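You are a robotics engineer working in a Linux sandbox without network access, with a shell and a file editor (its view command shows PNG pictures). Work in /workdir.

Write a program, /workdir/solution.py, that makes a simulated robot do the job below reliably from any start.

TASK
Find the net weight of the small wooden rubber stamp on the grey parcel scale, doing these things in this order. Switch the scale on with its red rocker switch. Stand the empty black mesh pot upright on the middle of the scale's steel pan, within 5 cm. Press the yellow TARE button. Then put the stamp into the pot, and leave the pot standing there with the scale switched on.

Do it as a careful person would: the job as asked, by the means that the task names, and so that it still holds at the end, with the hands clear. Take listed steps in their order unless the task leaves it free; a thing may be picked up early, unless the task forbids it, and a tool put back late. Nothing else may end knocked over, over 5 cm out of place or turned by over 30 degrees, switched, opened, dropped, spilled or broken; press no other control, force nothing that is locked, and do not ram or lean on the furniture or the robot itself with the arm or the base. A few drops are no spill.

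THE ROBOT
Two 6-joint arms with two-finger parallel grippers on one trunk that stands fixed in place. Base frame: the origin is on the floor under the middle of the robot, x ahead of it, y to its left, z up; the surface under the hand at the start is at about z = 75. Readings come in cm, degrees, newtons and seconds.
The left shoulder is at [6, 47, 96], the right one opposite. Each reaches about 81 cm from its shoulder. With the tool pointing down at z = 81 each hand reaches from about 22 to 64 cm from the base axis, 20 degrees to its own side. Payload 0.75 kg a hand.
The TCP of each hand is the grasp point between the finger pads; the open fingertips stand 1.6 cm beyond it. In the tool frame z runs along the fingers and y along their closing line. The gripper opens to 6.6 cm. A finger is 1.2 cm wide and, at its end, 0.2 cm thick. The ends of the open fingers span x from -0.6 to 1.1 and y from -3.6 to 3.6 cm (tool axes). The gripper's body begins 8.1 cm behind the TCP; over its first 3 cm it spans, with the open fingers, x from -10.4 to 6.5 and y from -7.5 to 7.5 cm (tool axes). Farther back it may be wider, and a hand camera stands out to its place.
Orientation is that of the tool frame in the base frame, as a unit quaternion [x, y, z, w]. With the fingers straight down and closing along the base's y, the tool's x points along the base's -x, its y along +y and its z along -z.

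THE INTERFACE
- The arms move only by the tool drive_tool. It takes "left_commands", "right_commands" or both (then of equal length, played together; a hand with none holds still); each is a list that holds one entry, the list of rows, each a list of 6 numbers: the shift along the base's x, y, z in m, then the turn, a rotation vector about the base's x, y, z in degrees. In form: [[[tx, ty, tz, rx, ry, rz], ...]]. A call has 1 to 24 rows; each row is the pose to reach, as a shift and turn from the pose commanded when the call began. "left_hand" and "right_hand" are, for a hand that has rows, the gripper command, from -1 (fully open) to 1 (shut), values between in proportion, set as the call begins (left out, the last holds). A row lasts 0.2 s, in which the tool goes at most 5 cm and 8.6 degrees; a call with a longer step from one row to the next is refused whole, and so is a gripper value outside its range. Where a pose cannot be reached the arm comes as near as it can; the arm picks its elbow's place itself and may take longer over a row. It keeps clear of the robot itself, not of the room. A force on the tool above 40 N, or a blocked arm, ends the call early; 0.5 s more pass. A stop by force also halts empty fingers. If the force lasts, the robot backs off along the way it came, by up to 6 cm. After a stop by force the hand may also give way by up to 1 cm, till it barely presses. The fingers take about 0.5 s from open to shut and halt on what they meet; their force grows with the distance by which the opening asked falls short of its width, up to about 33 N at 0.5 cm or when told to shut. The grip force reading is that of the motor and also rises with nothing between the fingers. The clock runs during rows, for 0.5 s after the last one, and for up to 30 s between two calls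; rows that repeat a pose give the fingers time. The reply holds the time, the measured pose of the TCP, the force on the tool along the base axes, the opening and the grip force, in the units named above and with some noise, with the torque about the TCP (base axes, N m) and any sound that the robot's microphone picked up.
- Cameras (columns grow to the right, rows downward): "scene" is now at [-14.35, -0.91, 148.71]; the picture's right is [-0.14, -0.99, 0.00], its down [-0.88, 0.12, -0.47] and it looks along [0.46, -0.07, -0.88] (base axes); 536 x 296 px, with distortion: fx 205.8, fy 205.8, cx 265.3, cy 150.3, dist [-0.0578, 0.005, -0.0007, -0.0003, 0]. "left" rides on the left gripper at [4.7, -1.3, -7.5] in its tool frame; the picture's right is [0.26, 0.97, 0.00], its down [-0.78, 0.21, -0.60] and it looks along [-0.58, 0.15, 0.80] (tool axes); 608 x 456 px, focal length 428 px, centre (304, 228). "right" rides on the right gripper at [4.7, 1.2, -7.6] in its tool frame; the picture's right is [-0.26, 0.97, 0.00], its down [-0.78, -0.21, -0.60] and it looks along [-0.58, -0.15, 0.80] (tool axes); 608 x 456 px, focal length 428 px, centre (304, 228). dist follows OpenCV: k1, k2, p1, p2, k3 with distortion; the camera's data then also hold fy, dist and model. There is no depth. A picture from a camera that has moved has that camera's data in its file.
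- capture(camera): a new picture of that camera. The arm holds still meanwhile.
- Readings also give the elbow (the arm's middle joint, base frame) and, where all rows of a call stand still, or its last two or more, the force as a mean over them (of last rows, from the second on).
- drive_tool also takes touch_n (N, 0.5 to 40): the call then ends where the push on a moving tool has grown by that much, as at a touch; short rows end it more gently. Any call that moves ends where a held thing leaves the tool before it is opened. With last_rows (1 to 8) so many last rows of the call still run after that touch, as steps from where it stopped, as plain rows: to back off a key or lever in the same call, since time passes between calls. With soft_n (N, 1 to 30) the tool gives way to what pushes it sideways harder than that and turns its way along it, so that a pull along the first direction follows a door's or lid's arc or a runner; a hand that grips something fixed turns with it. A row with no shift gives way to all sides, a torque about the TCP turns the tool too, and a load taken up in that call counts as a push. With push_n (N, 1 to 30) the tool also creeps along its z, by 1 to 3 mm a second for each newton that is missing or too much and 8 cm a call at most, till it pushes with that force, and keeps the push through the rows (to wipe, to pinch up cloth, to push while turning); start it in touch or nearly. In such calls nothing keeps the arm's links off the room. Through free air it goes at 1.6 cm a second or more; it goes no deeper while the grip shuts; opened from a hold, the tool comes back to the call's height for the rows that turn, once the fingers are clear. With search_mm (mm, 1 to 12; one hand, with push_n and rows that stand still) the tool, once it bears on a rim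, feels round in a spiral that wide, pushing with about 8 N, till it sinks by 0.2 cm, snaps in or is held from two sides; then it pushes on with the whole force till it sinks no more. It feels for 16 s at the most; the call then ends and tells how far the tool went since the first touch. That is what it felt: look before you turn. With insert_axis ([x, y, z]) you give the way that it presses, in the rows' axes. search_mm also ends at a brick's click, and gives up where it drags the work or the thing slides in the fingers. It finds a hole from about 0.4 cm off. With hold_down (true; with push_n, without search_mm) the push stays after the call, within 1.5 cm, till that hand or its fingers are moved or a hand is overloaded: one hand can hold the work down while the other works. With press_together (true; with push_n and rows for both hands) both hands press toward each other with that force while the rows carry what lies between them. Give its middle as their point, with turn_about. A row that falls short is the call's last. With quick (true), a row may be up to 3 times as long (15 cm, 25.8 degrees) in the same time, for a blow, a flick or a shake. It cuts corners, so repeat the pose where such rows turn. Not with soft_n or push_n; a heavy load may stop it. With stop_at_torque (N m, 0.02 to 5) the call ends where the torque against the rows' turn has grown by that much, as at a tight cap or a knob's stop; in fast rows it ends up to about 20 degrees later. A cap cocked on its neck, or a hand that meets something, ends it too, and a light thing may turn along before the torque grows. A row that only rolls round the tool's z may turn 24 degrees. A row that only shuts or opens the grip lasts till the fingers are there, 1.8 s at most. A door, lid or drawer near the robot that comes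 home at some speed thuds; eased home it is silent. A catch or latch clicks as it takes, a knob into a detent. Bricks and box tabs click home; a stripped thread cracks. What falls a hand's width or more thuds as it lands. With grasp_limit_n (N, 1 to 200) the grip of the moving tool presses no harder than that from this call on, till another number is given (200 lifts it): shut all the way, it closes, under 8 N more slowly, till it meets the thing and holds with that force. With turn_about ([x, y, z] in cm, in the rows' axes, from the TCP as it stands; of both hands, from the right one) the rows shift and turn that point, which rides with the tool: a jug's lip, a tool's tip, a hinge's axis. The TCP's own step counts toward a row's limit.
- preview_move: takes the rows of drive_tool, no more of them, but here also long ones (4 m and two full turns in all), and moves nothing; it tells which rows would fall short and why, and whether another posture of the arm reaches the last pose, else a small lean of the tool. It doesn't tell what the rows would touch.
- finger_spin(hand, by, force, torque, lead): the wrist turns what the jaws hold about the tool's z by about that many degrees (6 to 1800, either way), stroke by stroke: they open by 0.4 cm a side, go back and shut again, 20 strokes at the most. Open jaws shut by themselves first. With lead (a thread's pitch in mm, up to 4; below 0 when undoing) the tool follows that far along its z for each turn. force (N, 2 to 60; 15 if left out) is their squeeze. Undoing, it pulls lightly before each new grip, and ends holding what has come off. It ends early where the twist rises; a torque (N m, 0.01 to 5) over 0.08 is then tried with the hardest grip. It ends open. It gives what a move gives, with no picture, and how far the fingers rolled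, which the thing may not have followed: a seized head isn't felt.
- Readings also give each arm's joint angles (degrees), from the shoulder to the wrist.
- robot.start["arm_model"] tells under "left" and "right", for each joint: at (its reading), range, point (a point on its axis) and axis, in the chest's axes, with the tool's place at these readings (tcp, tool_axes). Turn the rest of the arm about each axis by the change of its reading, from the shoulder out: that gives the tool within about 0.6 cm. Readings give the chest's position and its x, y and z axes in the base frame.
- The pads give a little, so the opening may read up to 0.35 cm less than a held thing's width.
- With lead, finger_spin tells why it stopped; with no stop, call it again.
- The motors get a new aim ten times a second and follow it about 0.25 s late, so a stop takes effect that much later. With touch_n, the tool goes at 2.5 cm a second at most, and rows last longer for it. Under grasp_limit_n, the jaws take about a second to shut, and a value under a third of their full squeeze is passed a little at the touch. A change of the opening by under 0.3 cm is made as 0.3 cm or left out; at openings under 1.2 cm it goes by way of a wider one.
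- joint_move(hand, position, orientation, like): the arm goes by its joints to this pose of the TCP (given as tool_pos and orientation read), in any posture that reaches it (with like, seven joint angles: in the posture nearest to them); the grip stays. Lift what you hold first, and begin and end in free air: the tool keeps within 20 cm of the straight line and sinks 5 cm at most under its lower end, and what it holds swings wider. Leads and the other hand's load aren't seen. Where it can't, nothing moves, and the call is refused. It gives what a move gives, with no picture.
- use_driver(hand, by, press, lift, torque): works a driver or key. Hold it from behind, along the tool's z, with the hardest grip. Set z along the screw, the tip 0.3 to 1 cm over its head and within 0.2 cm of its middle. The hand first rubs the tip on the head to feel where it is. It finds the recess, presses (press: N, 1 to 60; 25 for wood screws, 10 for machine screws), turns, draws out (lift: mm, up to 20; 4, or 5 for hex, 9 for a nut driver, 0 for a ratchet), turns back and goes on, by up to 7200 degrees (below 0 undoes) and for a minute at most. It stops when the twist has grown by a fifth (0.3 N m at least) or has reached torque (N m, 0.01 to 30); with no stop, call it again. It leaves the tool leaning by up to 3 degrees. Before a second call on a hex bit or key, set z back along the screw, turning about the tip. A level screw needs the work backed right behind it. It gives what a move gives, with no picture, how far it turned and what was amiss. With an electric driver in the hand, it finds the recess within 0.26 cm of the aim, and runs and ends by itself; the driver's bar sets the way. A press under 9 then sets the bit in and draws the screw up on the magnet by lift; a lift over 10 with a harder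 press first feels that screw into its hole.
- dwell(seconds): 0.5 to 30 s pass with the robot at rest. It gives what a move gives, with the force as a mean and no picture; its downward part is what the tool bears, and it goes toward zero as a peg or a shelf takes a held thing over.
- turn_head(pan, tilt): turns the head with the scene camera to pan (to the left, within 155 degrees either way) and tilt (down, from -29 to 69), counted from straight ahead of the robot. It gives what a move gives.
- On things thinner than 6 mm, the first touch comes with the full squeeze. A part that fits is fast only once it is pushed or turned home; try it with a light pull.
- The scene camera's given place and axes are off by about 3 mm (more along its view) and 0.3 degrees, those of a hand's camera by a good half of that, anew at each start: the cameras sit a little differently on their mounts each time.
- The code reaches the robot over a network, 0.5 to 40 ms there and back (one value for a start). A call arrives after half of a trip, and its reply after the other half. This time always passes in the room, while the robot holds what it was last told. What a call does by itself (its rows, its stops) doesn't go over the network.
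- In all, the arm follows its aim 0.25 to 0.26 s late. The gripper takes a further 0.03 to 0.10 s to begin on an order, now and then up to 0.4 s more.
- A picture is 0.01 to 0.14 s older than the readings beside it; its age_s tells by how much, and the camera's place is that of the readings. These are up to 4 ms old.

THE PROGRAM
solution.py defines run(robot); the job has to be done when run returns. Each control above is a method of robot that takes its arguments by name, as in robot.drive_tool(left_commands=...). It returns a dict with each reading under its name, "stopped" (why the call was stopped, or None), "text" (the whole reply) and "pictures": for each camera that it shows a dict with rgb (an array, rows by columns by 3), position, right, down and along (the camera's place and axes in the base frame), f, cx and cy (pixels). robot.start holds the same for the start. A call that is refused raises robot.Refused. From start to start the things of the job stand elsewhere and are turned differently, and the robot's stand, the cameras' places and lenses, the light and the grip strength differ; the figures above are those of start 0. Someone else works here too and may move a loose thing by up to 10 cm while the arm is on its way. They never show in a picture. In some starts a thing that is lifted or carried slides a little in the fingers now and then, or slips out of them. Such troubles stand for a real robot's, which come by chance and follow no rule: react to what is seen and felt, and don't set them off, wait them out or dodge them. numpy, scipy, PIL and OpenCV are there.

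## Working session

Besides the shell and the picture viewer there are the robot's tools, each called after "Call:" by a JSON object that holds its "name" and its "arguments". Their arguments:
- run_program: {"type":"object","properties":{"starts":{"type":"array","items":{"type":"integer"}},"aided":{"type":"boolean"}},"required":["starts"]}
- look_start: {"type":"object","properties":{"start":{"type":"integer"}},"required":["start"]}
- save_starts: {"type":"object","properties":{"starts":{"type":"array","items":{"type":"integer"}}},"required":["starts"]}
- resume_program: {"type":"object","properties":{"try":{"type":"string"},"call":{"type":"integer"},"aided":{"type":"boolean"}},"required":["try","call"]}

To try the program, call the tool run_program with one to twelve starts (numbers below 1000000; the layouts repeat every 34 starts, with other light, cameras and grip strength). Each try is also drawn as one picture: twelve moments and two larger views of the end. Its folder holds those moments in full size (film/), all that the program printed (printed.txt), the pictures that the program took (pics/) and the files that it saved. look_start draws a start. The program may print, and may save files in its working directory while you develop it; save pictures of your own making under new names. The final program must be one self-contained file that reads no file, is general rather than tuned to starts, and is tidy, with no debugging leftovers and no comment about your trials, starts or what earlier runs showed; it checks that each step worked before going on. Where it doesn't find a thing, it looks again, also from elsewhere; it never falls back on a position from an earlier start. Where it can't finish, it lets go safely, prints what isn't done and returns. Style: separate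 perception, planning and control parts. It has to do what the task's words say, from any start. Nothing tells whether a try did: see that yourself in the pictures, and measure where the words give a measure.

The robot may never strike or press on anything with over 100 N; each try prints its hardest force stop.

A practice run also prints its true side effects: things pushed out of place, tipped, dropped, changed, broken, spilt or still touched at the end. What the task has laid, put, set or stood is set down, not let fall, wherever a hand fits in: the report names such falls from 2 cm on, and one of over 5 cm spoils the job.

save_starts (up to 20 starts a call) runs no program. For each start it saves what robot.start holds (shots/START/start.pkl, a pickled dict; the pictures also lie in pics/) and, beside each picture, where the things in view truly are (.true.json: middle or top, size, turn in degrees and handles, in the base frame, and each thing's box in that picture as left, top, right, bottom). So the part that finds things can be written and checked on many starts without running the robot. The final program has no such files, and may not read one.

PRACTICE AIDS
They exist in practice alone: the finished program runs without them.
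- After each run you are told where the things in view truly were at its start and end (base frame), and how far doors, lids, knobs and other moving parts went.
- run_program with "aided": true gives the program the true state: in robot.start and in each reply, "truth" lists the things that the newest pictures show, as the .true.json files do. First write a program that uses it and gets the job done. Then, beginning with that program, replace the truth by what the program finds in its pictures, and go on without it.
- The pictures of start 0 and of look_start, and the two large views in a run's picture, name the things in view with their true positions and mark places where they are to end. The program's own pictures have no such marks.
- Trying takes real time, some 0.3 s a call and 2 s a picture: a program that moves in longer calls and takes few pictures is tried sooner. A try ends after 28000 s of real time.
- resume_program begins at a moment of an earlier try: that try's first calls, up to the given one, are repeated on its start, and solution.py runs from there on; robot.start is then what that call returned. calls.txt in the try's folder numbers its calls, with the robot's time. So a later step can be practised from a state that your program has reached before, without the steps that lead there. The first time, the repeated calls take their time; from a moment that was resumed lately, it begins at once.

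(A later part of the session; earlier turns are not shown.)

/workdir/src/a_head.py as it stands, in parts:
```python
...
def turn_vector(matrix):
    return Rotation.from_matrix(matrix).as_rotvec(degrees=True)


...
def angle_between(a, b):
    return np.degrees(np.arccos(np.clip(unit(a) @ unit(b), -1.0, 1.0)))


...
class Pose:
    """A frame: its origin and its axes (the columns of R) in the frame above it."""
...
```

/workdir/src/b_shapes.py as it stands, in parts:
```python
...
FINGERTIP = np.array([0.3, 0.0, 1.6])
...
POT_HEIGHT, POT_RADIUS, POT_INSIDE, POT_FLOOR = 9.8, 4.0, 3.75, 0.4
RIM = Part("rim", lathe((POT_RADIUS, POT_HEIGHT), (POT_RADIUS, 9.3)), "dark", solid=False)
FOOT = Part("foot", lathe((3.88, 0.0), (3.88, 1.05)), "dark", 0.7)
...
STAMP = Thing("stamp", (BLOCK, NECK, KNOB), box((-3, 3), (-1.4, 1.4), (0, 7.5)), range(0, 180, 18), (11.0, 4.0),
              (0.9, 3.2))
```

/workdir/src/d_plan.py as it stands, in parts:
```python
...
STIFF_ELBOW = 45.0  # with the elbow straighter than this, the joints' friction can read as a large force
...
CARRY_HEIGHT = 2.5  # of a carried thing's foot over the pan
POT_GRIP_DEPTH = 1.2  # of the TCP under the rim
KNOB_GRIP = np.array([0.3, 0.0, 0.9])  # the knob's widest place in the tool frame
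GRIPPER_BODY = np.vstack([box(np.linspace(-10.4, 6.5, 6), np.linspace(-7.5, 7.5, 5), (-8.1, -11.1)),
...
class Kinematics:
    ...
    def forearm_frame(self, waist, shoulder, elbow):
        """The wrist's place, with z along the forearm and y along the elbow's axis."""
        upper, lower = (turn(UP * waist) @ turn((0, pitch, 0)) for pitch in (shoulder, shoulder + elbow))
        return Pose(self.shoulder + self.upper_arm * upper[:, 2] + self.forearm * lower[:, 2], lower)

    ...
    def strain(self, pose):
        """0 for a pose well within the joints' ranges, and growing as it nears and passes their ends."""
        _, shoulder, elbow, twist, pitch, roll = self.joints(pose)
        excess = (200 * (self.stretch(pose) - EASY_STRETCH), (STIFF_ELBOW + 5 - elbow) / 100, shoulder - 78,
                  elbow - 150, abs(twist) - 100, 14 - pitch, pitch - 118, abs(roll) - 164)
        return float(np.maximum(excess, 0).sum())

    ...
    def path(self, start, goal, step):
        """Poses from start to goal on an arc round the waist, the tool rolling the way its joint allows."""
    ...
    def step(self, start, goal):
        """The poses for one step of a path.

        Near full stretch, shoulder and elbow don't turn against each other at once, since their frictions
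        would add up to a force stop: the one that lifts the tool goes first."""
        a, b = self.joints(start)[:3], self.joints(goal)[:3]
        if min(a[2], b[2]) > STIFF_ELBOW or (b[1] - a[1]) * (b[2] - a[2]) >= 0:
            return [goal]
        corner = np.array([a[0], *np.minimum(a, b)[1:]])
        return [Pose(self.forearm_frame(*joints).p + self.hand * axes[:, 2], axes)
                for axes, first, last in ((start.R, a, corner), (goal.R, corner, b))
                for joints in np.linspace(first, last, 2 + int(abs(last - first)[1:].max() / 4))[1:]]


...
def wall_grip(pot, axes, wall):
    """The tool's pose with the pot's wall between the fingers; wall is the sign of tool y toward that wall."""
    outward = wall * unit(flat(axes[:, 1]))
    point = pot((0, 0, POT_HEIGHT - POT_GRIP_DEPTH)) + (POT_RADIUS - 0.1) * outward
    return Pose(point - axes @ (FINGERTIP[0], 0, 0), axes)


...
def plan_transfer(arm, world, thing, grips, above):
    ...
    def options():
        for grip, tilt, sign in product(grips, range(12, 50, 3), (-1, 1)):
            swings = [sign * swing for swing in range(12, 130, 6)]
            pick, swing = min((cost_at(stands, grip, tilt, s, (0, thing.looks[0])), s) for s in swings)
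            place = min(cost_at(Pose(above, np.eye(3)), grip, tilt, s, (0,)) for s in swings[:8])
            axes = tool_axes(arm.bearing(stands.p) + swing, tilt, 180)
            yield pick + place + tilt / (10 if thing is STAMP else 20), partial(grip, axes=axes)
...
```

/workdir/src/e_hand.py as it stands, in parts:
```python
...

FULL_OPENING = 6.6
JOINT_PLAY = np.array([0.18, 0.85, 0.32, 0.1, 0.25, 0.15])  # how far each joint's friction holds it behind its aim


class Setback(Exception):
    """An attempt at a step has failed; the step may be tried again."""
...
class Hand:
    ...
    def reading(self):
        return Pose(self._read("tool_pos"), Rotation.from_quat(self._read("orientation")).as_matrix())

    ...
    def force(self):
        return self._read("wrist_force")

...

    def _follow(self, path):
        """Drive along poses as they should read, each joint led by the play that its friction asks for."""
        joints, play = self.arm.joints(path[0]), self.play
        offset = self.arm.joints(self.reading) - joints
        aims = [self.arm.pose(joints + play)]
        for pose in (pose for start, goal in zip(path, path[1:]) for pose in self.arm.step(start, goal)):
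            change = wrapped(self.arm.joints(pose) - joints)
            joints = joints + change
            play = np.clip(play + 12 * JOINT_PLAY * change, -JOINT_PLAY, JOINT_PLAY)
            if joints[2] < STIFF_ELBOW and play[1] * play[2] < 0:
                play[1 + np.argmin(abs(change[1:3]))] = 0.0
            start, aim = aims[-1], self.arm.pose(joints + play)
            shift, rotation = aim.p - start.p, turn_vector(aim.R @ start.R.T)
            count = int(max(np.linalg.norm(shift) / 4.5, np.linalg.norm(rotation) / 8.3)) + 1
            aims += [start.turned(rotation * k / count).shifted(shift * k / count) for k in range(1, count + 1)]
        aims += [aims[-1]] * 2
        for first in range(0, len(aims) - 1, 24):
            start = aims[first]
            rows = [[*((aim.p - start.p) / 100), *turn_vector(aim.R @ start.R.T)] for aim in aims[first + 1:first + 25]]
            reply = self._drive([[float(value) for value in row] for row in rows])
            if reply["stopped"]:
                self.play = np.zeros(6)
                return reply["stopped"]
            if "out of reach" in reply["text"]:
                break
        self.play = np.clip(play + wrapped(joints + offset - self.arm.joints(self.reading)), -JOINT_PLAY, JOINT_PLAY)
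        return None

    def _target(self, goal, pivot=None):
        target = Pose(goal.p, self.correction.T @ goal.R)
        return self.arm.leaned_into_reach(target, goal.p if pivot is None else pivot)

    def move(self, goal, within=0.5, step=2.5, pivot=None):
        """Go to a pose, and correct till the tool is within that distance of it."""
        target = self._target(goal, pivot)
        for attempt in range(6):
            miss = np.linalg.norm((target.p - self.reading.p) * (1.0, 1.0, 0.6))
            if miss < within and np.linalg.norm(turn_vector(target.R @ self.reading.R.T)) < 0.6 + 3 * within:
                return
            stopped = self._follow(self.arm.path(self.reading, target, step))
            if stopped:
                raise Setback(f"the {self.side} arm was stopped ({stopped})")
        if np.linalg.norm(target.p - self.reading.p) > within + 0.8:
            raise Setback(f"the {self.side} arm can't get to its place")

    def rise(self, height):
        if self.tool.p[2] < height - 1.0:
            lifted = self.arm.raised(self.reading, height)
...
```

```bash
cd /workdir && cat src/f_job.py
```

```text
HEAD_LOOKS = ((0, 50), (20, 54), (-20, 54))
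HAND_LOOKS = box((50, 33), (-25, 25, 0, -48, 48), (0,))
SURE, LIKELY = 0.78, 0.6  # scores of a fit


class Scout:
    """Looks for the things, with the head and with the hands, and keeps the world up to date."""

    def __init__(self, body):
        self.body = body
        self.world = World()

    def locate(self, *things):
        self.body.park()
        view = self.body.scene(*HEAD_LOOKS[0])
        for thing in things:
            last = self.world.pop(thing, None)
            self.world[thing] = self._search(thing, view, last)

    def _search(self, thing, view, last):
        leads = []
        for look in HEAD_LOOKS:
            view = view if look == HEAD_LOOKS[0] else self.body.scene(*look)
            for fit in self._scene_fits(thing, view, last):
                if fit.score > SURE:
                    return fit.pose
                leads.append(fit)
        leads = [fit.pose.p for fit in sorted(leads, key=lambda fit: -fit.score)[:3] if fit.score > LIKELY]
        for point in [*leads, *HAND_LOOKS]:
            pose = self._search_from_above(thing, self.world.ground(point))
            if pose is not None:
                return pose
        raise Setback(f"the {thing.name} can't be found")

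    def _scene_fits(self, thing, view, last):
        """Fits of a thing in a scene picture: near its last place, then on the pan, then all over the bench."""
        if thing is SCALE:
            pose = find_scale(view, np.array([48.0, 0.0, BENCH_HEIGHT + PAN_HEIGHT]), 26)
            yield from [Fit(pose, {}, {}, 1.0)] if pose else []
            return
        near = [(self.world.ground(last.p), 3)] if last else []
        wide = [(self.world[SCALE].p, 22)] + [(np.array([45.0, y, BENCH_HEIGHT]), 26) for y in (-25, 25)]
        for areas in (near, wide):
            fits = [fit for middle, radius in areas
                    for fit in find_far(view, thing.shape, [Pose(middle, turn(UP * yaw)) for yaw in thing.yaws], radius)]
            yield from sorted((fit for fit in fits if np.linalg.norm(self.world.ground(fit.pose.p) - fit.pose.p) < 1),
                              key=lambda fit: -fit.score)

    def _search_from_above(self, thing, point):
        hand, _ = self.aim_camera(point, 33.0)
        view = hand.view()
        guess = Pose(point - flat(focus(thing.shape)) - thing.bounds[:, 2].min() * UP, np.eye(3))
        fit = find_close(view, thing.shape, guess, 15.0, thing.yaws)
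        return hand.straighten(view, fit.pose, guess) if fit.score > 0.7 and fit.pose.lean < 10 else None

    def aim_camera(self, point, distance, avoid=()):
        """Bring a hand's camera over a point; return the hand and its line of sight."""
        near = {side: hand.tool for side, hand in self.body.hands.items()}
        side, tool, sight = plan_look(self.body.arms, self.world, point, near, distance, avoid)
        hand = self.body.take_turn(side)
        hand.travel(tool, 1.0)
        return hand, sight

    def look_at(self, hand, thing, guess, radius):
        """A hand's view of a thing near a guess, the fit in that view, and where the thing is for this hand."""
        view = hand.view()
        for part in hand.load.thing.shape if hand.load else ():
            view.block((hand.tool @ hand.load.held)(part.corners), 8)
        fit = find_close(view, thing.shape, guess, radius)
        if fit.score < LIKELY or angle_between(fit.pose.R @ guess.R[2], UP) > 9:
            raise Setback(f"the {thing.name} isn't where it was seen")
        return view, fit, hand.straighten(view, fit.pose, guess)

    def close_in(self, hand, thing, contact):
        """Come down over a thing, looking on the way; return where it is for this hand.

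        contact gives the tool's pose at the thing for a pose of the thing."""
        pose = self.world[thing]
        high, low = thing.looks
        hand.travel(contact(pose).shifted(UP * high), 0.8)
        pose = self.look_at(hand, thing, pose, 3.5)[2]
        for _ in range(4):
            if np.linalg.norm(flat(contact(pose).p - hand.tool.p)) > 2.5:
                hand.move(contact(pose).shifted(UP * high), 0.8)
            else:
                hand.move(contact(pose).shifted(UP * low), 0.25)
            pose = self.look_at(hand, thing, pose, 2.0)[2]
            if np.linalg.norm(contact(pose).p + UP * low - hand.tool.p) < 0.8:
                return pose
        raise Setback(f"the hand doesn't settle over the {thing.name}")

    def check_load(self, hand):
        """See whether and how a hand still holds its thing."""
        load = hand.load
        if hand.opening < load.thing.widths[0]:
            raise Setback(f"the {load.thing.name} has slipped out of the fingers")
        fit = find_held(hand.view(), load.thing.shape, hand.tool, load.held)
        if fit.score < 0.45:
            raise Setback(f"the {load.thing.name} doesn't sit well in the fingers")
        load.held = hand.tool.inverse @ fit.pose

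    def read_scale(self):
        """What the display shows, as read_digits tells it; where glare hides it, it is seen from elsewhere."""
        sights, texts = [], []
        for _ in range(4):
            hand, sight = self.aim_camera(self.world[SCALE](DISPLAY.mean(0)), 22.0, sights)
            sights.append(sight)
            view, fit, _ = self.look_at(hand, SCALE, self.world[SCALE], 3.5)
            text = read_display(view, fit.pose)
            if text or text == "" and text in texts:
                return text
            texts.append(text)
        return None

    def stamp_is_in_pot(self):
        for _ in range(2):
            pot = self.world[POT]
            hand, _ = self.aim_camera(pot((0, 0, POT_HEIGHT)), 20.0)
            view, fit, _ = self.look_at(hand, POT, pot, 3.5)
            share = wood_in_pot(view, fit.pose)
            if share is not None:
                return share > 0.04
        raise Setback("the pot's floor can't be seen")


class Handler:
    """Presses, picks up and sets down."""

    def __init__(self, body, scout):
        self.body, self.scout, self.world = body, scout, scout.world

    def press(self, spot):
        """Press a spot of the scale's panel with the shut fingers; tell whether it clicked."""
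        side, axes = plan_press(self.body.arms, self.world, self.world[SCALE](spot))
        hand = self.body.take_turn(side)
        point = self.scout.close_in(hand, SCALE, lambda scale: pressing_pose(scale(spot), axes))(spot)
        contact = pressing_pose(point, axes)
        hand.grip(0)
        hand.move(contact.shifted(UP * 1.0), 0.12, 1.0, point)
        hand.feel_down(contact.shifted(UP * -1.5), 5.0, True, point)
        clicked = any("click" in sound for sound in self.body.sounds)
        hand.move(contact.shifted(UP * 6.0), 1.5)
        hand.grip(FULL_OPENING)
        return clicked

    def pick_up(self, hand, thing, grip):
        """Grip a thing and lift it to carrying height."""
        pose = self.scout.close_in(hand, thing, grip)
        hand.move(grip(pose), 0.15, 1.5)
        pose = self.scout.look_at(hand, thing, pose, 1.0)[2]
        hand.move(grip(pose), 0.15, 1.5)
        held = hand.tool.inverse @ pose
        hand.grip(0)
        if not thing.widths[0] < hand.opening < thing.widths[1]:
            raise Setback(f"the fingers have missed the {thing.name}")
        hand.load = Load(thing, held, pose.p)
        hand.move(hand.tool.shifted(UP * (self.world[SCALE].p[2] + CARRY_HEIGHT - pose.p[2])), 1.0, 2.0)
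        self.scout.check_load(hand)

    def hold_at(self, hand, point, within, step=2.0):
        """Carry the load till it is upright with its foot at a point."""
        hand.move(plan_hold(hand.arm, hand.load.held, point, hand.roll_sign), within, step, point)
        self.scout.check_load(hand)

    def set_down(self, hand, point):
        self.hold_at(hand, point + CARRY_HEIGHT * UP, 0.5)
        self.hold_at(hand, point + 1.5 * UP, 0.25)
        if not hand.feel_down(hand.tool.shifted(UP * -4.0), 0.7):
            raise Setback(f"nothing bears the {hand.load.thing.name}")
        self.let_go(hand, 3.6)

    def lower_into_pot(self, hand):
        """Bring the stamp over the pot, lower it to the pot's floor and let it go."""
        pot, load = self.world[POT], hand.load
        over_rim = UP * (POT_HEIGHT + 1.0)
        inward = unit(flat(hand.arm.shoulder - pot.p))
        entry = plan_hold(hand.arm, load.held, pot.p + over_rim, hand.roll_sign)
        hand.move(entry.shifted(10.5 * inward + CARRY_HEIGHT * UP - over_rim), 1.0, 2.0)
        hand.move(entry.shifted(10.5 * inward + 0.7 * UP), 1.0, 2.0)
        for back in (4.0, 0.0, 0.0):
            self.hold_at(hand, pot.p + over_rim + back * (inward + 0.2 * UP), 0.15 + 0.2 * back)
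            pot = self.scout.look_at(hand, POT, pot, 2.5)[2]
        entry = plan_hold(hand.arm, load.held, pot.p + over_rim, hand.roll_sign)
        low, gap = plan_lowering(hand.arm, pot, entry, load.held, hand.opening)
        hand.move(entry.shifted(UP * -3.0), 0.15, 0.7, pot.p + over_rim - 3 * UP)
        pot = self.scout.look_at(hand, POT, pot, 1.0)[2]
        self.scout.check_load(hand)
        low, gap = plan_lowering(hand.arm, pot, entry, load.held, hand.opening)
        hand.move(low.shifted(UP * 1.5), 0.2, 0.8)
        hand.feel_down(low.shifted(UP * -(gap + 1.0)), 0.5)
        if hand.tool.p[2] > low.p[2] + 1.2:
            raise Setback("the stamp doesn't go down into the pot")
        self.let_go(hand, 0.6)

    def let_go(self, hand, by):
        hand.grip(hand.opening + by)
        hand.load = None
        hand.rise(hand.tool.p[2] + 6.0)
        hand.grip(FULL_OPENING)

    def put_back(self, hand):
        """Stand a hand's load where it came from."""
        load = hand.load
        foot = (hand.tool @ load.held).p
        clear = self.world[SCALE].p[2] + CARRY_HEIGHT + POT_HEIGHT * (load.thing is STAMP)
        hand.rise(hand.tool.p[2] + clear - foot[2])
        above = flat(load.origin) + UP * clear
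        hand.move(plan_hold(hand.arm, load.held, above, hand.roll_sign), 1.0, 2.0)
        self.set_down(hand, load.origin)

    def free_hands(self):
        """After a setback: set down what is held, and draw back with open fingers."""
        for hand in self.body.hands.values():
            if hand.load and hand.opening > hand.load.thing.widths[0]:
                try:
                    self.put_back(hand)
                except Setback:
                    hand.feel_down(hand.tool.shifted(UP * (BENCH_HEIGHT - hand.tool.p[2])), 0.7)
                    self.let_go(hand, 0.6)
            hand.load = None
            hand.grip(max(hand.opening, 3.2))
            hand.rise(BENCH_HEIGHT + TRAVEL_HEIGHT)
            hand.grip(FULL_OPENING)


POT_TOLERANCE = 4.3  # from the middle of the pan; the task allows 5
MOST_SETBACKS = 10


class Job:
    """The task's steps in their order, each checked before the next."""

    def __init__(self, robot):
        self.body = Body(robot)
        self.scout = Scout(self.body)
        self.handler = Handler(self.body, self.scout)
        self.world = self.scout.world
        self.switched_on = self.tared = self.stamp_lifted = self.stamp_in_pot = False
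        self.weight = None
        self.drift = np.zeros(3)  # how far from its aim the hand has stood the pot

    def open_steps(self):
        steps = ((self.switched_on, self.switch_on, "switching the scale on"),
                 (self.world.pot_offset < POT_TOLERANCE, self.stand_pot, "standing the pot on the middle of the pan"),
                 (self.tared, self.tare, "pressing TARE"),
                 (self.stamp_in_pot, self.put_stamp, "putting the stamp into the pot"))
        return [(step, name) for done, step, name in steps if not done]

    def switch_on(self):
        clicked = self.handler.press(ROCKER_ON)
        text = self.scout.read_scale()
        if text == "" or text is None and not clicked:
            raise Setback("the display stays dark")
        self.switched_on = True

    def stand_pot(self):
        world, body = self.world, self.body
        hand = body.take_turn(body.nearest_side(world[POT].p))
        if not self.stamp_lifted:
            self.scout.locate(STAMP)
        spot = plan_spot(body.arms, world[SCALE], hand.side, body.nearest_side(world[STAMP].p))
        grips = [partial(wall_grip, wall=wall) for wall in (-1, 1)]
        self.handler.pick_up(hand, POT, plan_transfer(hand.arm, world, POT, grips, spot + CARRY_HEIGHT * UP))
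        self.handler.set_down(hand, spot - self.drift)
        self.scout.locate(SCALE, POT)
        if np.linalg.norm(world[POT].p - spot) < 4.0:
            self.drift += flat(world[POT].p - spot)
        if world.pot_offset >= POT_TOLERANCE:
            raise Setback("the pot stands too far from the middle of the pan")

    def tare(self):
        clicked = self.handler.press(TARE)
        text = self.scout.read_scale()
        self.switched_on = text != ""
        if text != "0" and not (text is None and clicked):
            raise Setback("the display doesn't show 0")
        self.tared = True

    def put_stamp(self):
        world, body = self.world, self.body
        if not (self.stamp_lifted and self.scout.stamp_is_in_pot()):
            self.scout.locate(STAMP)
            hand = body.take_turn(body.nearest_side(world[STAMP].p))
            grip = plan_transfer(hand.arm, world, STAMP, [knob_grip], world[POT].p + UP * (POT_HEIGHT + 1.0))
            self.handler.pick_up(hand, STAMP, grip)
            self.stamp_lifted = True
            self.handler.lower_into_pot(hand)
            if not self.scout.stamp_is_in_pot():
                raise Setback("the stamp isn't in the pot")
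        self.stamp_in_pot = True
        self.weight = self.scout.read_scale()

    def run(self):
        setbacks = 0
        while setbacks < MOST_SETBACKS:
            try:
                if setbacks and self.unsettled:
                    self.handler.free_hands()
                self.unsettled = False
                self.scout.locate(SCALE, POT)
                if not self.open_steps():
                    break
                self.open_steps()[0][0]()
            except Setback as setback:
                print(f"Setback: {setback}.")
                setbacks, self.unsettled = setbacks + 1, True
        else:
            self.handler.free_hands()
            self.body.park()
        for _, name in self.open_steps():
            print(f"Not done: {name}.")
        if self.weight:
            print(f"The stamp's net weight is {self.weight} g.")


def run(robot):
    Job(robot).run()
```

```bash
cd /workdir && ls runs && ls dev && sed -n 1,140p runs/009_start12/trace.txt | cut -c1-220
```

```text
002_start1
004_start4
005_start2
006_start3
006_start8
007_start0
007_start1
007_start6
008_start1
008_start12
008_start5
008_start6
009_start1
009_start12
009_start6
010_start12
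c1.py
c10.py
c11.py
c12.py
c13.py
c14.py
c15.py
c16.py
c2.py
c3.py
c4.py
c5.py
c6.py
c7.py
c8.py
c9.py
e1.py
e2.py
e3.py
hook.py
lib.py
mont.py
src_v1
util.py
xlib.py
 #1 t=3.2 r n=13 d=[ -5.64 -35.64   2.  ]  -> [28.93, -44.21, 105.81] F [11.8, 2.8, 5.0] op 6.6 0.0 e104 
 #2 t=6.1 l n=12 d=[ 2.   33.06 -3.32]  -> [28.91, 44.14, 105.5] F [11.1, -3.2, 6.8] op 6.6 0.1 e104 
   scene pot 0.64 [ 54.83 -28.47  75.01]
   scene pot 0.61 [ 71.06 -10.55  75.01]
   scene pot 0.57 [41.19 17.54 75.  ]
   scene pot 0.51 [ 57.52 -42.76  75.  ]
   scene pot 0.43 [39.1 16.8 75. ]
   scene pot 0.38 [35.73 16.91 75.  ]
   scene pot 0.71 [ 54.81 -28.59  75.  ]
   scene pot 0.56 [ 71.17 -13.13  75.01]
   scene pot 0.55 [ 70.94 -10.45  75.  ]
   scene pot 0.48 [40.98 17.78 75.01]
   scene pot 0.41 [35.78 16.72 75.  ]
   scene pot 0.40 [39.08 16.23 75.  ]
   scene pot 0.69 [ 55.04 -28.48  75.  ]
   scene pot 0.60 [ 71.09 -10.58  75.01]
   scene pot 0.53 [ 57.42 -43.19  75.  ]
   scene pot 0.50 [41.39 17.54 75.  ]
   scene pot 0.38 [39.13 16.98 75.  ]
   scene pot 0.37 [36.2 16.9 75. ]
 #9 t=14.3 r n=10 d=[18.72 17.09 -8.35]  -> [47.1, -27.44, 97.14] F [-19.1, -9.6, -6.5] op 6.6 0.0 e56 
   -> p [ 55.78 -29.51  75.15] correction [-2.37 -4.36  0.  ] tilt 9 q [25. 40. 56.  1. 96. 24.]
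LOCATED scale [57.58  3.54 80.76] lean 0 yaw -171 true [58.3, 3.6, 81.0] None -171.0
LOCATED pot [ 55.78 -29.51  75.15] lean 0 yaw -1 true [56.0, -28.8, 79.9] 0 169.0
 #11 t=18.6 r n=10 d=[-18.46 -16.89   8.54]  -> [29.25, -44.05, 106.02] F [12.2, 2.9, 5.1] op 6.6 0.0 e101 
 #12 t=22.8 l n=18 d=[ 12.78 -26.71  -8.9 ]  -> [41.18, 17.99, 96.36] F [-12.0, 11.1, -2.3] op 6.6 0.1 e77 
 #13 t=24.1 l n=4 d=[ 0.05  0.02 -5.42]  -> [41.42, 17.61, 91.46] F [2.9, -3.2, 5.6] op 6.6 0.1 e82 
fit001_display find_close #14 score 0.98 pan 0.33/0.01 rocker 1.00/1.00 tare 0.95/0.80 display 1.00/0.18 p [58.64  3.87 81.05] lean 2.2 true [58.3, 3.6, 81.0] tilt None
   -> p [58.87  4.2  81.  ] correction [ 1.8  -1.26  0.  ] tilt 9 q [ -40.   30.   83.   -0.   59. -140.]
 #15 t=27.1 l n=5 d=[ 0.54 -0.07 -5.26]  -> [42.08, 17.55, 86.25] F [3.0, -3.1, 5.9] op 6.6 0.1 e85 
fit002_display find_close #16 score 0.90 pan 0.83/0.02 rocker 0.90/1.00 tare 0.91/0.72 display 0.00/0.00 p [58.78  4.34 81.7 ] lean 3.2 true [58.3, 3.6, 81.0] tilt None
   -> p [58.51  4.4  80.65] correction [ 2.52  1.81 -0.06] tilt 6 q [ -38.   35.   85.   -3.   51. -137.]
 #17 t=29.6 l n=3 d=[0. 0. 0.] g=1.00 -> [42.03, 17.65, 86.09] F [2.2, -2.8, 4.8] op 0.0 24.8 e86 
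 #18 t=31.3 l n=6 d=[-0.46  0.04 -3.68]  -> [41.67, 17.69, 82.53] F [4.7, -2.7, 5.9] op 0.0 25.2 e91 
 #19 t=32.4 l n=3 d=[0.39 0.13 0.16]  -> [41.71, 17.95, 82.29] F [-10.9, 8.8, 1.7] op 0.0 25.3 e91 
 #20 t=33.6 l n=3 d=[ 0.19 -0.49  1.26]  -> [41.7, 17.85, 82.37] F [-3.7, 4.8, -4.8] op 0.0 25.5 e91 
 #21 t=34.7 l n=3 d=[-0.37  0.32 -1.66]  -> [41.76, 17.74, 82.09] F [-6.8, 4.2, 2.4] op 0.0 25.1 e91 
 #22 t=35.8 l n=3 d=[-0.06  0.06 -0.42]  -> [41.79, 17.72, 81.85] F [2.4, -1.8, 6.2] op 0.0 25.2 e91 
 #23 t=36.9 l n=3 d=[ 0.    0.02 -0.28]  -> [41.85, 17.67, 81.85] F [0.5, -1.6, 9.3] op 0.0 25.3 e91 
 #24 t=38.1 l n=3 d=[ 0.01  0.01 -0.24]  -> [41.88, 17.63, 81.8] F [2.0, -1.7, 12.3] op 0.0 25.6 e91 
 #25 t=39.2 l n=3 d=[-0.02  0.02 -0.28]  -> [41.86, 17.63, 81.51] F [3.9, -3.4, 14.7] op 0.0 25.2 e91  heard: click
 #26 t=40.7 l n=5 d=[ 0.38 -0.14  7.56]  -> [41.51, 17.94, 86.52] F [-1.9, 1.2, -9.7] op 0.0 25.3 e89 
 #27 t=42.2 l n=3 d=[0. 0. 0.] g=-1.00 -> [41.57, 17.98, 86.63] F [-2.8, 1.8, -8.6] op 6.54 0.1 e89 
 #28 t=44.3 l n=7 d=[-0.12  0.17 10.39]  -> [41.81, 17.79, 96.95] F [0.2, -0.3, -10.6] op 6.54 0.2 e78 
 #29 t=46.4 l n=8 d=[15.02  0.36 -1.04]  -> [56.63, 18.12, 97.17] F [-17.0, 9.5, -3.5] op 6.54 0.0 e62 
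 #30 t=48.0 l n=5 d=[-0.25  0.28 -5.28]  -> [56.77, 18.32, 92.54] F [3.7, -2.4, 6.3] op 6.54 0.1 e68 
fit003_display find_close #31 score 1.00 pan 1.00/0.11 rocker 1.00/0.21 tare 1.00/1.00 display 1.00/1.00 p [58.44  3.85 80.96] lean 1.7 true [58.3, 3.6, 81.0] tilt None
   -> p [58.79  3.82 81.06] correction [ 2.35  0.08 -0.02] tilt 29 q [ -29.   41.   68.    0.   42. -163.]
LCD '0' shown 1.00
 #32 t=49.9 l n=4 d=[ 0.27 -0.16  6.62]  -> [56.9, 18.26, 96.27] F [-2.2, 0.8, -8.6] op 6.54 0.0 e62 
 #33 t=53.2 l n=14 d=[-28.24  25.85   8.05]  -> [29.16, 44.04, 107.2] F [11.0, -1.4, 6.0] op 6.54 0.1 e101 
   scene pot 0.66 [ 54.91 -28.52  75.  ]
   scene pot 0.42 [ 56.4  -29.05  74.99]
   scene pot 0.25 [ 57.39 -30.61  74.99]
   scene pot 0.66 [ 54.9  -28.49  75.  ]
   scene pot 0.66 [ 71.07 -10.76  75.01]
   scene pot 0.55 [41.52 17.67 75.  ]
   scene pot 0.52 [ 57.53 -43.12  74.99]
   scene pot 0.46 [35.86 16.92 75.  ]
   scene pot 0.40 [38.94 17.28 75.  ]
   scene pot 0.69 [ 54.79 -28.57  75.  ]
   scene pot 0.39 [ 56.28 -29.42  75.  ]
   scene pot 0.31 [ 53.45 -30.75  75.  ]
   scene pot 0.69 [ 54.78 -28.57  75.  ]
   scene pot 0.56 [ 70.95 -10.65  75.  ]
   scene pot 0.54 [ 71.13 -12.82  75.01]
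   scene pot 0.45 [41.1  17.65 75.  ]
   scene pot 0.41 [35.82 16.82 75.  ]
   scene pot 0.36 [38.99 17.01 75.  ]
   scene pot 0.63 [ 55.23 -28.5   75.  ]
   scene pot 0.45 [ 56.65 -29.27  74.99]
   scene pot 0.27 [ 52.51 -29.14  75.  ]
   scene pot 0.63 [ 55.23 -28.53  75.  ]
   scene pot 0.58 [ 71.08 -10.72  75.01]
   scene pot 0.54 [ 57.31 -43.18  75.01]
   scene pot 0.40 [41.1  17.34 75.  ]
   scene pot 0.40 [36.15 16.84 75.  ]
   scene pot 0.39 [39.78 17.01 75.  ]
 #40 t=61.3 r n=10 d=[18.41 17.02 -8.67]  -> [47.08, -27.23, 97.05] F [-22.2, -9.2, -6.0] op 6.6 0.1 e52 
   -> p [ 55.29 -29.02  75.36] correction [-1.35 -3.12 -0.01] tilt 12 q [ 24.  42.  52.   5. 100.  23.]
LOCATED scale [57.57  3.55 80.76] lean 0 yaw -171 true [58.3, 3.6, 81.0] None -171.0
LOCATED pot [ 55.29 -29.02  75.36] lean 0 yaw -1 true [56.0, -28.8, 79.9] 0 169.0
 #44 t=68.7 r n=10 d=[-18.48 -17.05   8.58]  -> [29.12, -44.05, 105.9] F [11.5, 3.0, 5.4] op 6.6 0.1 e102 
   scene stamp 1.00 [43.9  41.16 75.  ]
LOCATED stamp [43.9  41.16 75.  ] lean 0 yaw 48 true [44.3, 41.5, 78.7] 0 47.0
 #47 t=77.4 r n=24 d=[23.23  9.87 -8.34]  -> [51.53, -34.56, 97.15] F [-13.2, -5.7, -2.2] op 6.6 0.1 e94 
 #48 t=78.9 r n=5 d=[ 2.68  1.66 -1.03]  -> [54.39, -32.79, 96.26] F [-8.1, -3.1, 1.3] op 6.6 0.0 e91 
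 #49 t=80.0 r n=3 d=[ 0.15 -0.31 -2.37]  -> [54.86, -32.76, 94.39] F [3.3, 2.2, 7.7] op 6.6 0.0 e93 
fit004_foot find_close #50 score 0.80 rim 0.80/1.00 foot 0.81/1.00 p [ 56.59 -30.72  74.13] lean 0.5 true [56.0, -28.8, 79.9] tilt 0
   -> p [ 56.41 -30.7   74.12] correction [-1.29 -2.62 -0.01] tilt 41 q [  22.   25.   93.  -31.   31. -132.]
 #51 t=81.8 r n=5 d=[ 0.89 -1.84 -7.44]  -> [55.68, -34.76, 86.86] F [3.1, 1.8, 5.1] op 6.6 0.1 e98 
 #52 t=82.9 r n=3 d=[0.36 0.45 1.8 ]  -> [55.47, -34.51, 86.71] F [4.1, 1.7, -4.9] op 6.6 0.1 e98 
 #53 t=84.1 r n=3 d=[ 0.5  -0.14  0.84]  -> [55.94, -34.63, 87.39] F [3.4, 2.4, -5.4] op 6.6 0.2 e97 
fit005_foot find_close #54 score 0.83 rim 0.80/0.78 foot 0.87/1.00 p [ 57.22 -31.13  74.2 ] lean 1.6 true [56.0, -28.8, 79.9] tilt 0
   -> p [ 56.98 -30.86  74.26] correction [-0.08 -1.58 -0.02] tilt 41 q [  19.   32.   97.  -46.   19. -116.]
 #55 t=86.0 r n=6 d=[-0.16 -0.   -6.61]  -> [56.73, -34.57, 83.93] F [-4.6, -2.0, 12.8] op 6.56 0.0 e98 
 #56 t=87.2 r n=3 d=[ 0.03 -0.26 -1.04]  -> [56.88, -34.6, 83.83] F [-15.6, -3.7, 19.4] op 6.58 0.0 e98 
 #57 t=88.3 r n=3 d=[-0.62 -0.1  -1.33]  -> [57.03, -34.64, 83.95] F [-9.5, -6.5, 27.4] op 6.56 0.1 e98 
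 #58 t=89.6 r n=3 d=[-0.56 -0.1  -1.28]  -> [56.81, -34.67, 83.64] F [-1.5, 0.4, -1.2] op 6.6 0.2 e97 stopped in row 3 (right hand): the force on the tool passed its limit at 40 N (the readings are from after the stop); 
SETBACK the right arm was stopped (stopped in row 3 (right hand): the force on the tool passed its limit at 40 N (the readings are from after the stop); the commanded pose is now the measured one)
PRINT Setback: the right arm was stopped (stopped in row 3 (right hand): the force on the tool passed its limit at 40 N (the readings are from after the stop); the commanded pose is now the measured one).
 #59 t=90.8 l n=3 d=[0. 0. 0.] g=-0.98 -> [29.08, 44.04, 107.21] F [0.5, 0.9, -2.0] op 6.54 0.0 e101  stops so far: 1, the hardest at 40 N
 #60 t=91.9 l n=3 d=[0. 0. 0.] g=-1.00 -> [29.08, 44.04, 107.21] F [-0.5, -0.4, -1.3] op 6.54 0.1 e101  stops so far: 1, the hardest at 40 N
 #61 t=93.0 r n=3 d=[0. 0. 0.] g=-1.00 -> [56.81, -34.67, 83.63] F [-1.3, -0.3, -0.2] op 6.6 0.0 e97  stops so far: 1, the hardest at 40 N
 #62 t=95.1 r n=8 d=[ 0.06 -0.   14.31]  -> [56.96, -34.69, 96.7] F [-1.2, -1.5, -9.6] op 6.6 0.1 e89  stops so far: 1, the hardest at 40 N
 #63 t=96.3 r n=3 d=[0. 0. 0.] g=-1.00 -> [56.96, -34.69, 96.7] F [-1.3, -0.9, -9.5] op 6.6 0.1 e89  stops so far: 1, the hardest at 40 N
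 #64 t=99.0 r n=11 d=[-28.28  -9.51   7.75]  -> [29.29, -43.92, 106.59] F [11.1, 2.2, 5.1] op 6.6 0.0 e101  stops so far: 1, the hardest at 40 N
   scene pot 0.67 [ 54.87 -28.45  75.  ]
   scene pot 0.40 [ 56.39 -29.05  75.  ]
   scene pot 0.32 [ 57.31 -30.65  75.  ]
   scene pot 0.67 [ 54.88 -28.44  75.  ]
   scene pot 0.66 [ 71.06 -10.85  75.01]
   scene pot 0.65 [ 71.2  -12.62  75.01]
   scene pot 0.55 [41.48 17.63 75.  ]
   scene pot 0.43 [35.99 16.92 74.99]
   scene pot 0.38 [39.3  16.65 75.  ]
   scene pot 0.71 [ 54.68 -28.57  75.  ]
   scene pot 0.35 [ 56.78 -29.64  75.  ]
   scene pot 0.34 [ 53.87 -31.12  75.  ]
   scene pot 0.71 [ 54.69 -28.57  75.  ]
   scene pot 0.59 [54.41 19.87 75.  ]
   scene pot 0.57 [ 71.18 -12.79  75.01]
   scene pot 0.53 [ 70.93 -10.46  75.  ]
   scene pot 0.42 [35.96 16.89 74.99]
   scene pot 0.42 [41.17 17.39 75.  ]
   scene pot 0.69 [ 55.13 -28.48  75.  ]
   scene pot 0.43 [ 56.67 -29.33  74.99]
   scene pot 0.36 [ 52.32 -27.49  75.  ]
   scene pot 0.69 [ 55.01 -28.44  75.  ]
   scene pot 0.67 [ 71.1  -10.68  75.01]
   scene pot 0.51 [ 57.45 -43.34  75.  ]
   scene pot 0.46 [36.29 16.86 75.  ]
   scene pot 0.46 [39.16 16.38 75.  ]
   scene pot 0.45 [41.03 17.36 75.  ]
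 #70 t=106.1 r n=11 d=[26.42  8.51 -9.23]  -> [54.95, -35.67, 96.92] F [-14.4, -3.5, -1.5] op 6.6 0.1 e80  stops so far: 1, the hardest at 40 N
   -> p [ 56.29 -29.44  75.09] correction [-2.28 -3.98  0.  ] tilt 27 q [  11.   26.   80.    6.   51. -152.]
LOCATED scale [57.57  3.54 80.76] lean 0 yaw -171 true [58.3, 3.6, 81.0] None -171.0
LOCATED pot [ 56.29 -29.44  75.09] lean 0 yaw -2 true [55.9, -28.8, 79.9] 0 170.0
 #72 t=110.7 r n=11 d=[-26.35  -8.72   8.57]  -> [29.37, -44.06, 105.89] F [11.7, 2.2, 5.0] op 6.6 0.1 e101  stops so far: 1, the hardest at 40 N
   scene stamp 1.00 [43.88 41.14 75.  ]
```

```bash
cd /workdir && python3 - <<'E'
import re
def sub(f,a,b,n=1):
    s=open(f).read(); assert s.count(a)>=1,(f,a); open(f,'w').write(s.replace(a,b) if n==0 else s.replace(a,b,n))
sub('src/b_shapes.py','(POT_RADIUS, 9.3)), "dark", solid=False)','(POT_RADIUS, 9.3)), "black", solid=False)')
sub('src/d_plan.py','POT_GRIP_DEPTH = 1.2  # of the TCP under the rim\n','')
sub('src/d_plan.py','''    point = pot((0, 0, POT_HEIGHT - POT_GRIP_DEPTH)) + (POT_RADIUS - 0.1) * outward
    return Pose(point - axes @ (FINGERTIP[0], 0, 0), axes)
''','''    depth = 1.5 - angle_between(axes[:, 2], -UP) / 40  # slanting fingers bear on less of the curved wall
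    return Pose(pot((0, 0, POT_HEIGHT - depth)) + (POT_RADIUS - 0.1) * outward, axes)
''')
sub('src/d_plan.py','''                  elbow - 150, abs(twist) - 100, 14 - pitch, pitch - 118, abs(roll) - 164)''','''                  elbow - 150, abs(twist) - 100, 14 - pitch, (30 - pitch) / 100, pitch - 118, abs(roll) - 164)''')
sub('src/d_plan.py','''product(grips, range(12, 50, 3), (-1, 1))''','''product(grips, range(12, 50 if thing is STAMP else 28, 3), (-1, 1))''')
sub('src/e_hand.py','''        target = self._target(goal, pivot)
        for attempt in range(6):
            miss = np.linalg.norm((target.p - self.reading.p) * (1.0, 1.0, 0.6))
            if miss < within and np.linalg.norm(turn_vector(target.R @ self.reading.R.T)) < 0.6 + 3 * within:
                return
            stopped = self._follow(self.arm.path(self.reading, target, step))
            if stopped:
                raise Setback(f"the {self.side} arm was stopped ({stopped})")
''','''        target = self._target(goal, pivot)
        stops = 0
        for _ in range(7):
            miss = np.linalg.norm((target.p - self.reading.p) * (1.0, 1.0, 0.6))
            if miss < within and np.linalg.norm(turn_vector(target.R @ self.reading.R.T)) < 0.6 + 3 * within:
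                return
            if self._follow(self.arm.path(self.reading, target, step), 4 if within < 0.3 else 2):
                stops += 1
                if stops > (2 if self.arm.joints(self.reading)[2] < STIFF_ELBOW else 0):
                    raise Setback(f"a force has stopped the {self.side} arm")
            elif self.force[2] > BEARING_FORCE and self.reading.p[2] > target.p[2] + 0.2:
                raise Setback(f"the {self.side} hand has come down on something")
''')
sub('src/e_hand.py','def _follow(self, path):','def _follow(self, path, rest=2):')
sub('src/e_hand.py','aims += [aims[-1]] * 2','aims += [aims[-1]] * rest')
sub('src/e_hand.py','''FULL_OPENING = 6.6
''','''FULL_OPENING = 6.6
BEARING_FORCE = 16.0  # N; more upward force than the joints' friction accounts for
''')
sub('src/d_plan.py','''        return [Pose(self.forearm_frame(*joints).p + self.hand * axes[:, 2], axes)
                for axes, first, last in ((start.R, a, corner), (goal.R, corner, b))
                for joints in np.linspace(first, last, 2 + int(abs(last - first)[1:].max() / 4))[1:]]
''','''        lift, sink = ([Pose(self.forearm_frame(*joints).p + self.hand * axes[:, 2], axes)
                       for joints in np.linspace(first, last, 2 + int(abs(last - first)[1:].max() / 4))[1:]]
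                      for axes, first, last in ((start.R, a, corner), (goal.R, corner, b)))
        return lift + lift[-1:] + sink
''')
E
cat dev/c16.py; cat dev/c10.py | head -50
```

```text
from lib import *
import glob,dataclasses
fs=sorted(glob.glob('/workdir/runs/00[79]*/fit*_foot.pkl'))
fs=[f for f in fs if 'start12' not in f or int(f.split('fit')[1][:3])<10]
variants={'dark':(0,-.5,-.5,0),'b1':(-.2,-.2,-.2,-.7),'b2':(.2,-.4,-.4,-.4),'b3':(-.13,-.13,-.13,-.9)}
ims=[]
for f in fs:
    d=loadfit(f)
    if d['score']<.5: continue
    out=[]
    for n,c in variants.items():
        CHANNELS[n]=c; sh=tuple(dataclasses.replace(p,channel=n) for p in POT.shape)
        far=d['dist'] is not None
        fit=fit_shape(d['view'],sh,d['result'],Doubt(.7,.1,15),(2,2),1.5) if far else fit_shape(d['view'],sh,d['result'],Doubt(1.5,1.5,8,3.5) if d['fn']=='find_close' else Doubt(.3,.3,3,4))
        out.append('%s %.2f/%.2f z%+.2f l%.1f'%(n,fit.support['rim'],fit.support['foot'],fit.pose.p[2]-d['result'].p[2],angle_between(fit.pose.R[:,2],d['result'].R[:,2])))
    print(f[14:].replace('_foot.pkl',''),d['fn'][5:],' | '.join(out))
from lib import *
import time
for k in range(24):
    s=startshots(k)['scene']; st=s['read']; T=s['truth']
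    arms={h:Kinematics(st['arm_model'][h],Pose(np.array(st['chest position']),np.array(st['chest axes']).T)) for h in('left','right')}
    w=World(75,truepose(T,'scale'),truepose(T,'pot'),truepose(T,'stamp')); t0=time.time(); o=f'{k} '
    def desc(h,tool,hs=(0,)): return '%s t%.0f r%.0f s%.1f c%.1f'%(h[0],180-tool.lean,arms[h].joints(tool)[5],sum(arms[h].strain(tool.shifted(UP*z)) for z in hs),w.crowding(tool,ign))
    ign=None
    h,ax=plan_press(arms,w,w.scale(ROCKER)); o+='sw '+desc(h,pressing_pose(w.scale(ROCKER),ax),(0,10))
    spot=plan_spot(arms,w.scale,'right','left'); o+=f' | spot {(spot-w.scale.p)[:2]}'
    grips = [lambda pot, axes, wall=wall: wall_grip(pot, axes, wall) for wall in (-1, 1)]
    ign='pot'; ax,g=plan_transfer(arms['right'],w,'pot',grips,POT_LOOKS,spot+2.5*UP); tool=g(w.pot,ax); held=tool.inverse@w.pot
    o+=' pot '+desc('right',tool,(0,11))+' / '+desc('right',plan_hold(arms['right'],held,spot+2.5*UP,np.sign(arms['right'].joints(tool)[5])))
    w.pot=Pose(spot,np.eye(3)); ign=None
    h,ax=plan_press(arms,w,w.scale(TARE)); o+=' | tare '+desc(h,pressing_pose(w.scale(TARE),ax),(0,10))
    ign='stamp'; ax,g=plan_transfer(arms['left'],w,'stamp',[knob_grip],STAMP_LOOKS,spot+10.8*UP); tool=g(w.stamp,ax); held=tool.inverse@w.stamp
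    e=plan_hold(arms['left'],held,spot+10.8*UP,np.sign(arms['left'].joints(tool)[5]))
    low,gap=plan_lowering(arms['left'],w.pot,e,held,2.5)
    o+=' | stamp '+desc('left',tool,(0,11))+' / '+desc('left',e)+' gap %.1f lean %.0f fall %.1f'%(gap,(low@held).lean,(low@held).p[2]-spot[2]-.4)
    print(o,'%.0fs'%(time.time()-t0))
```

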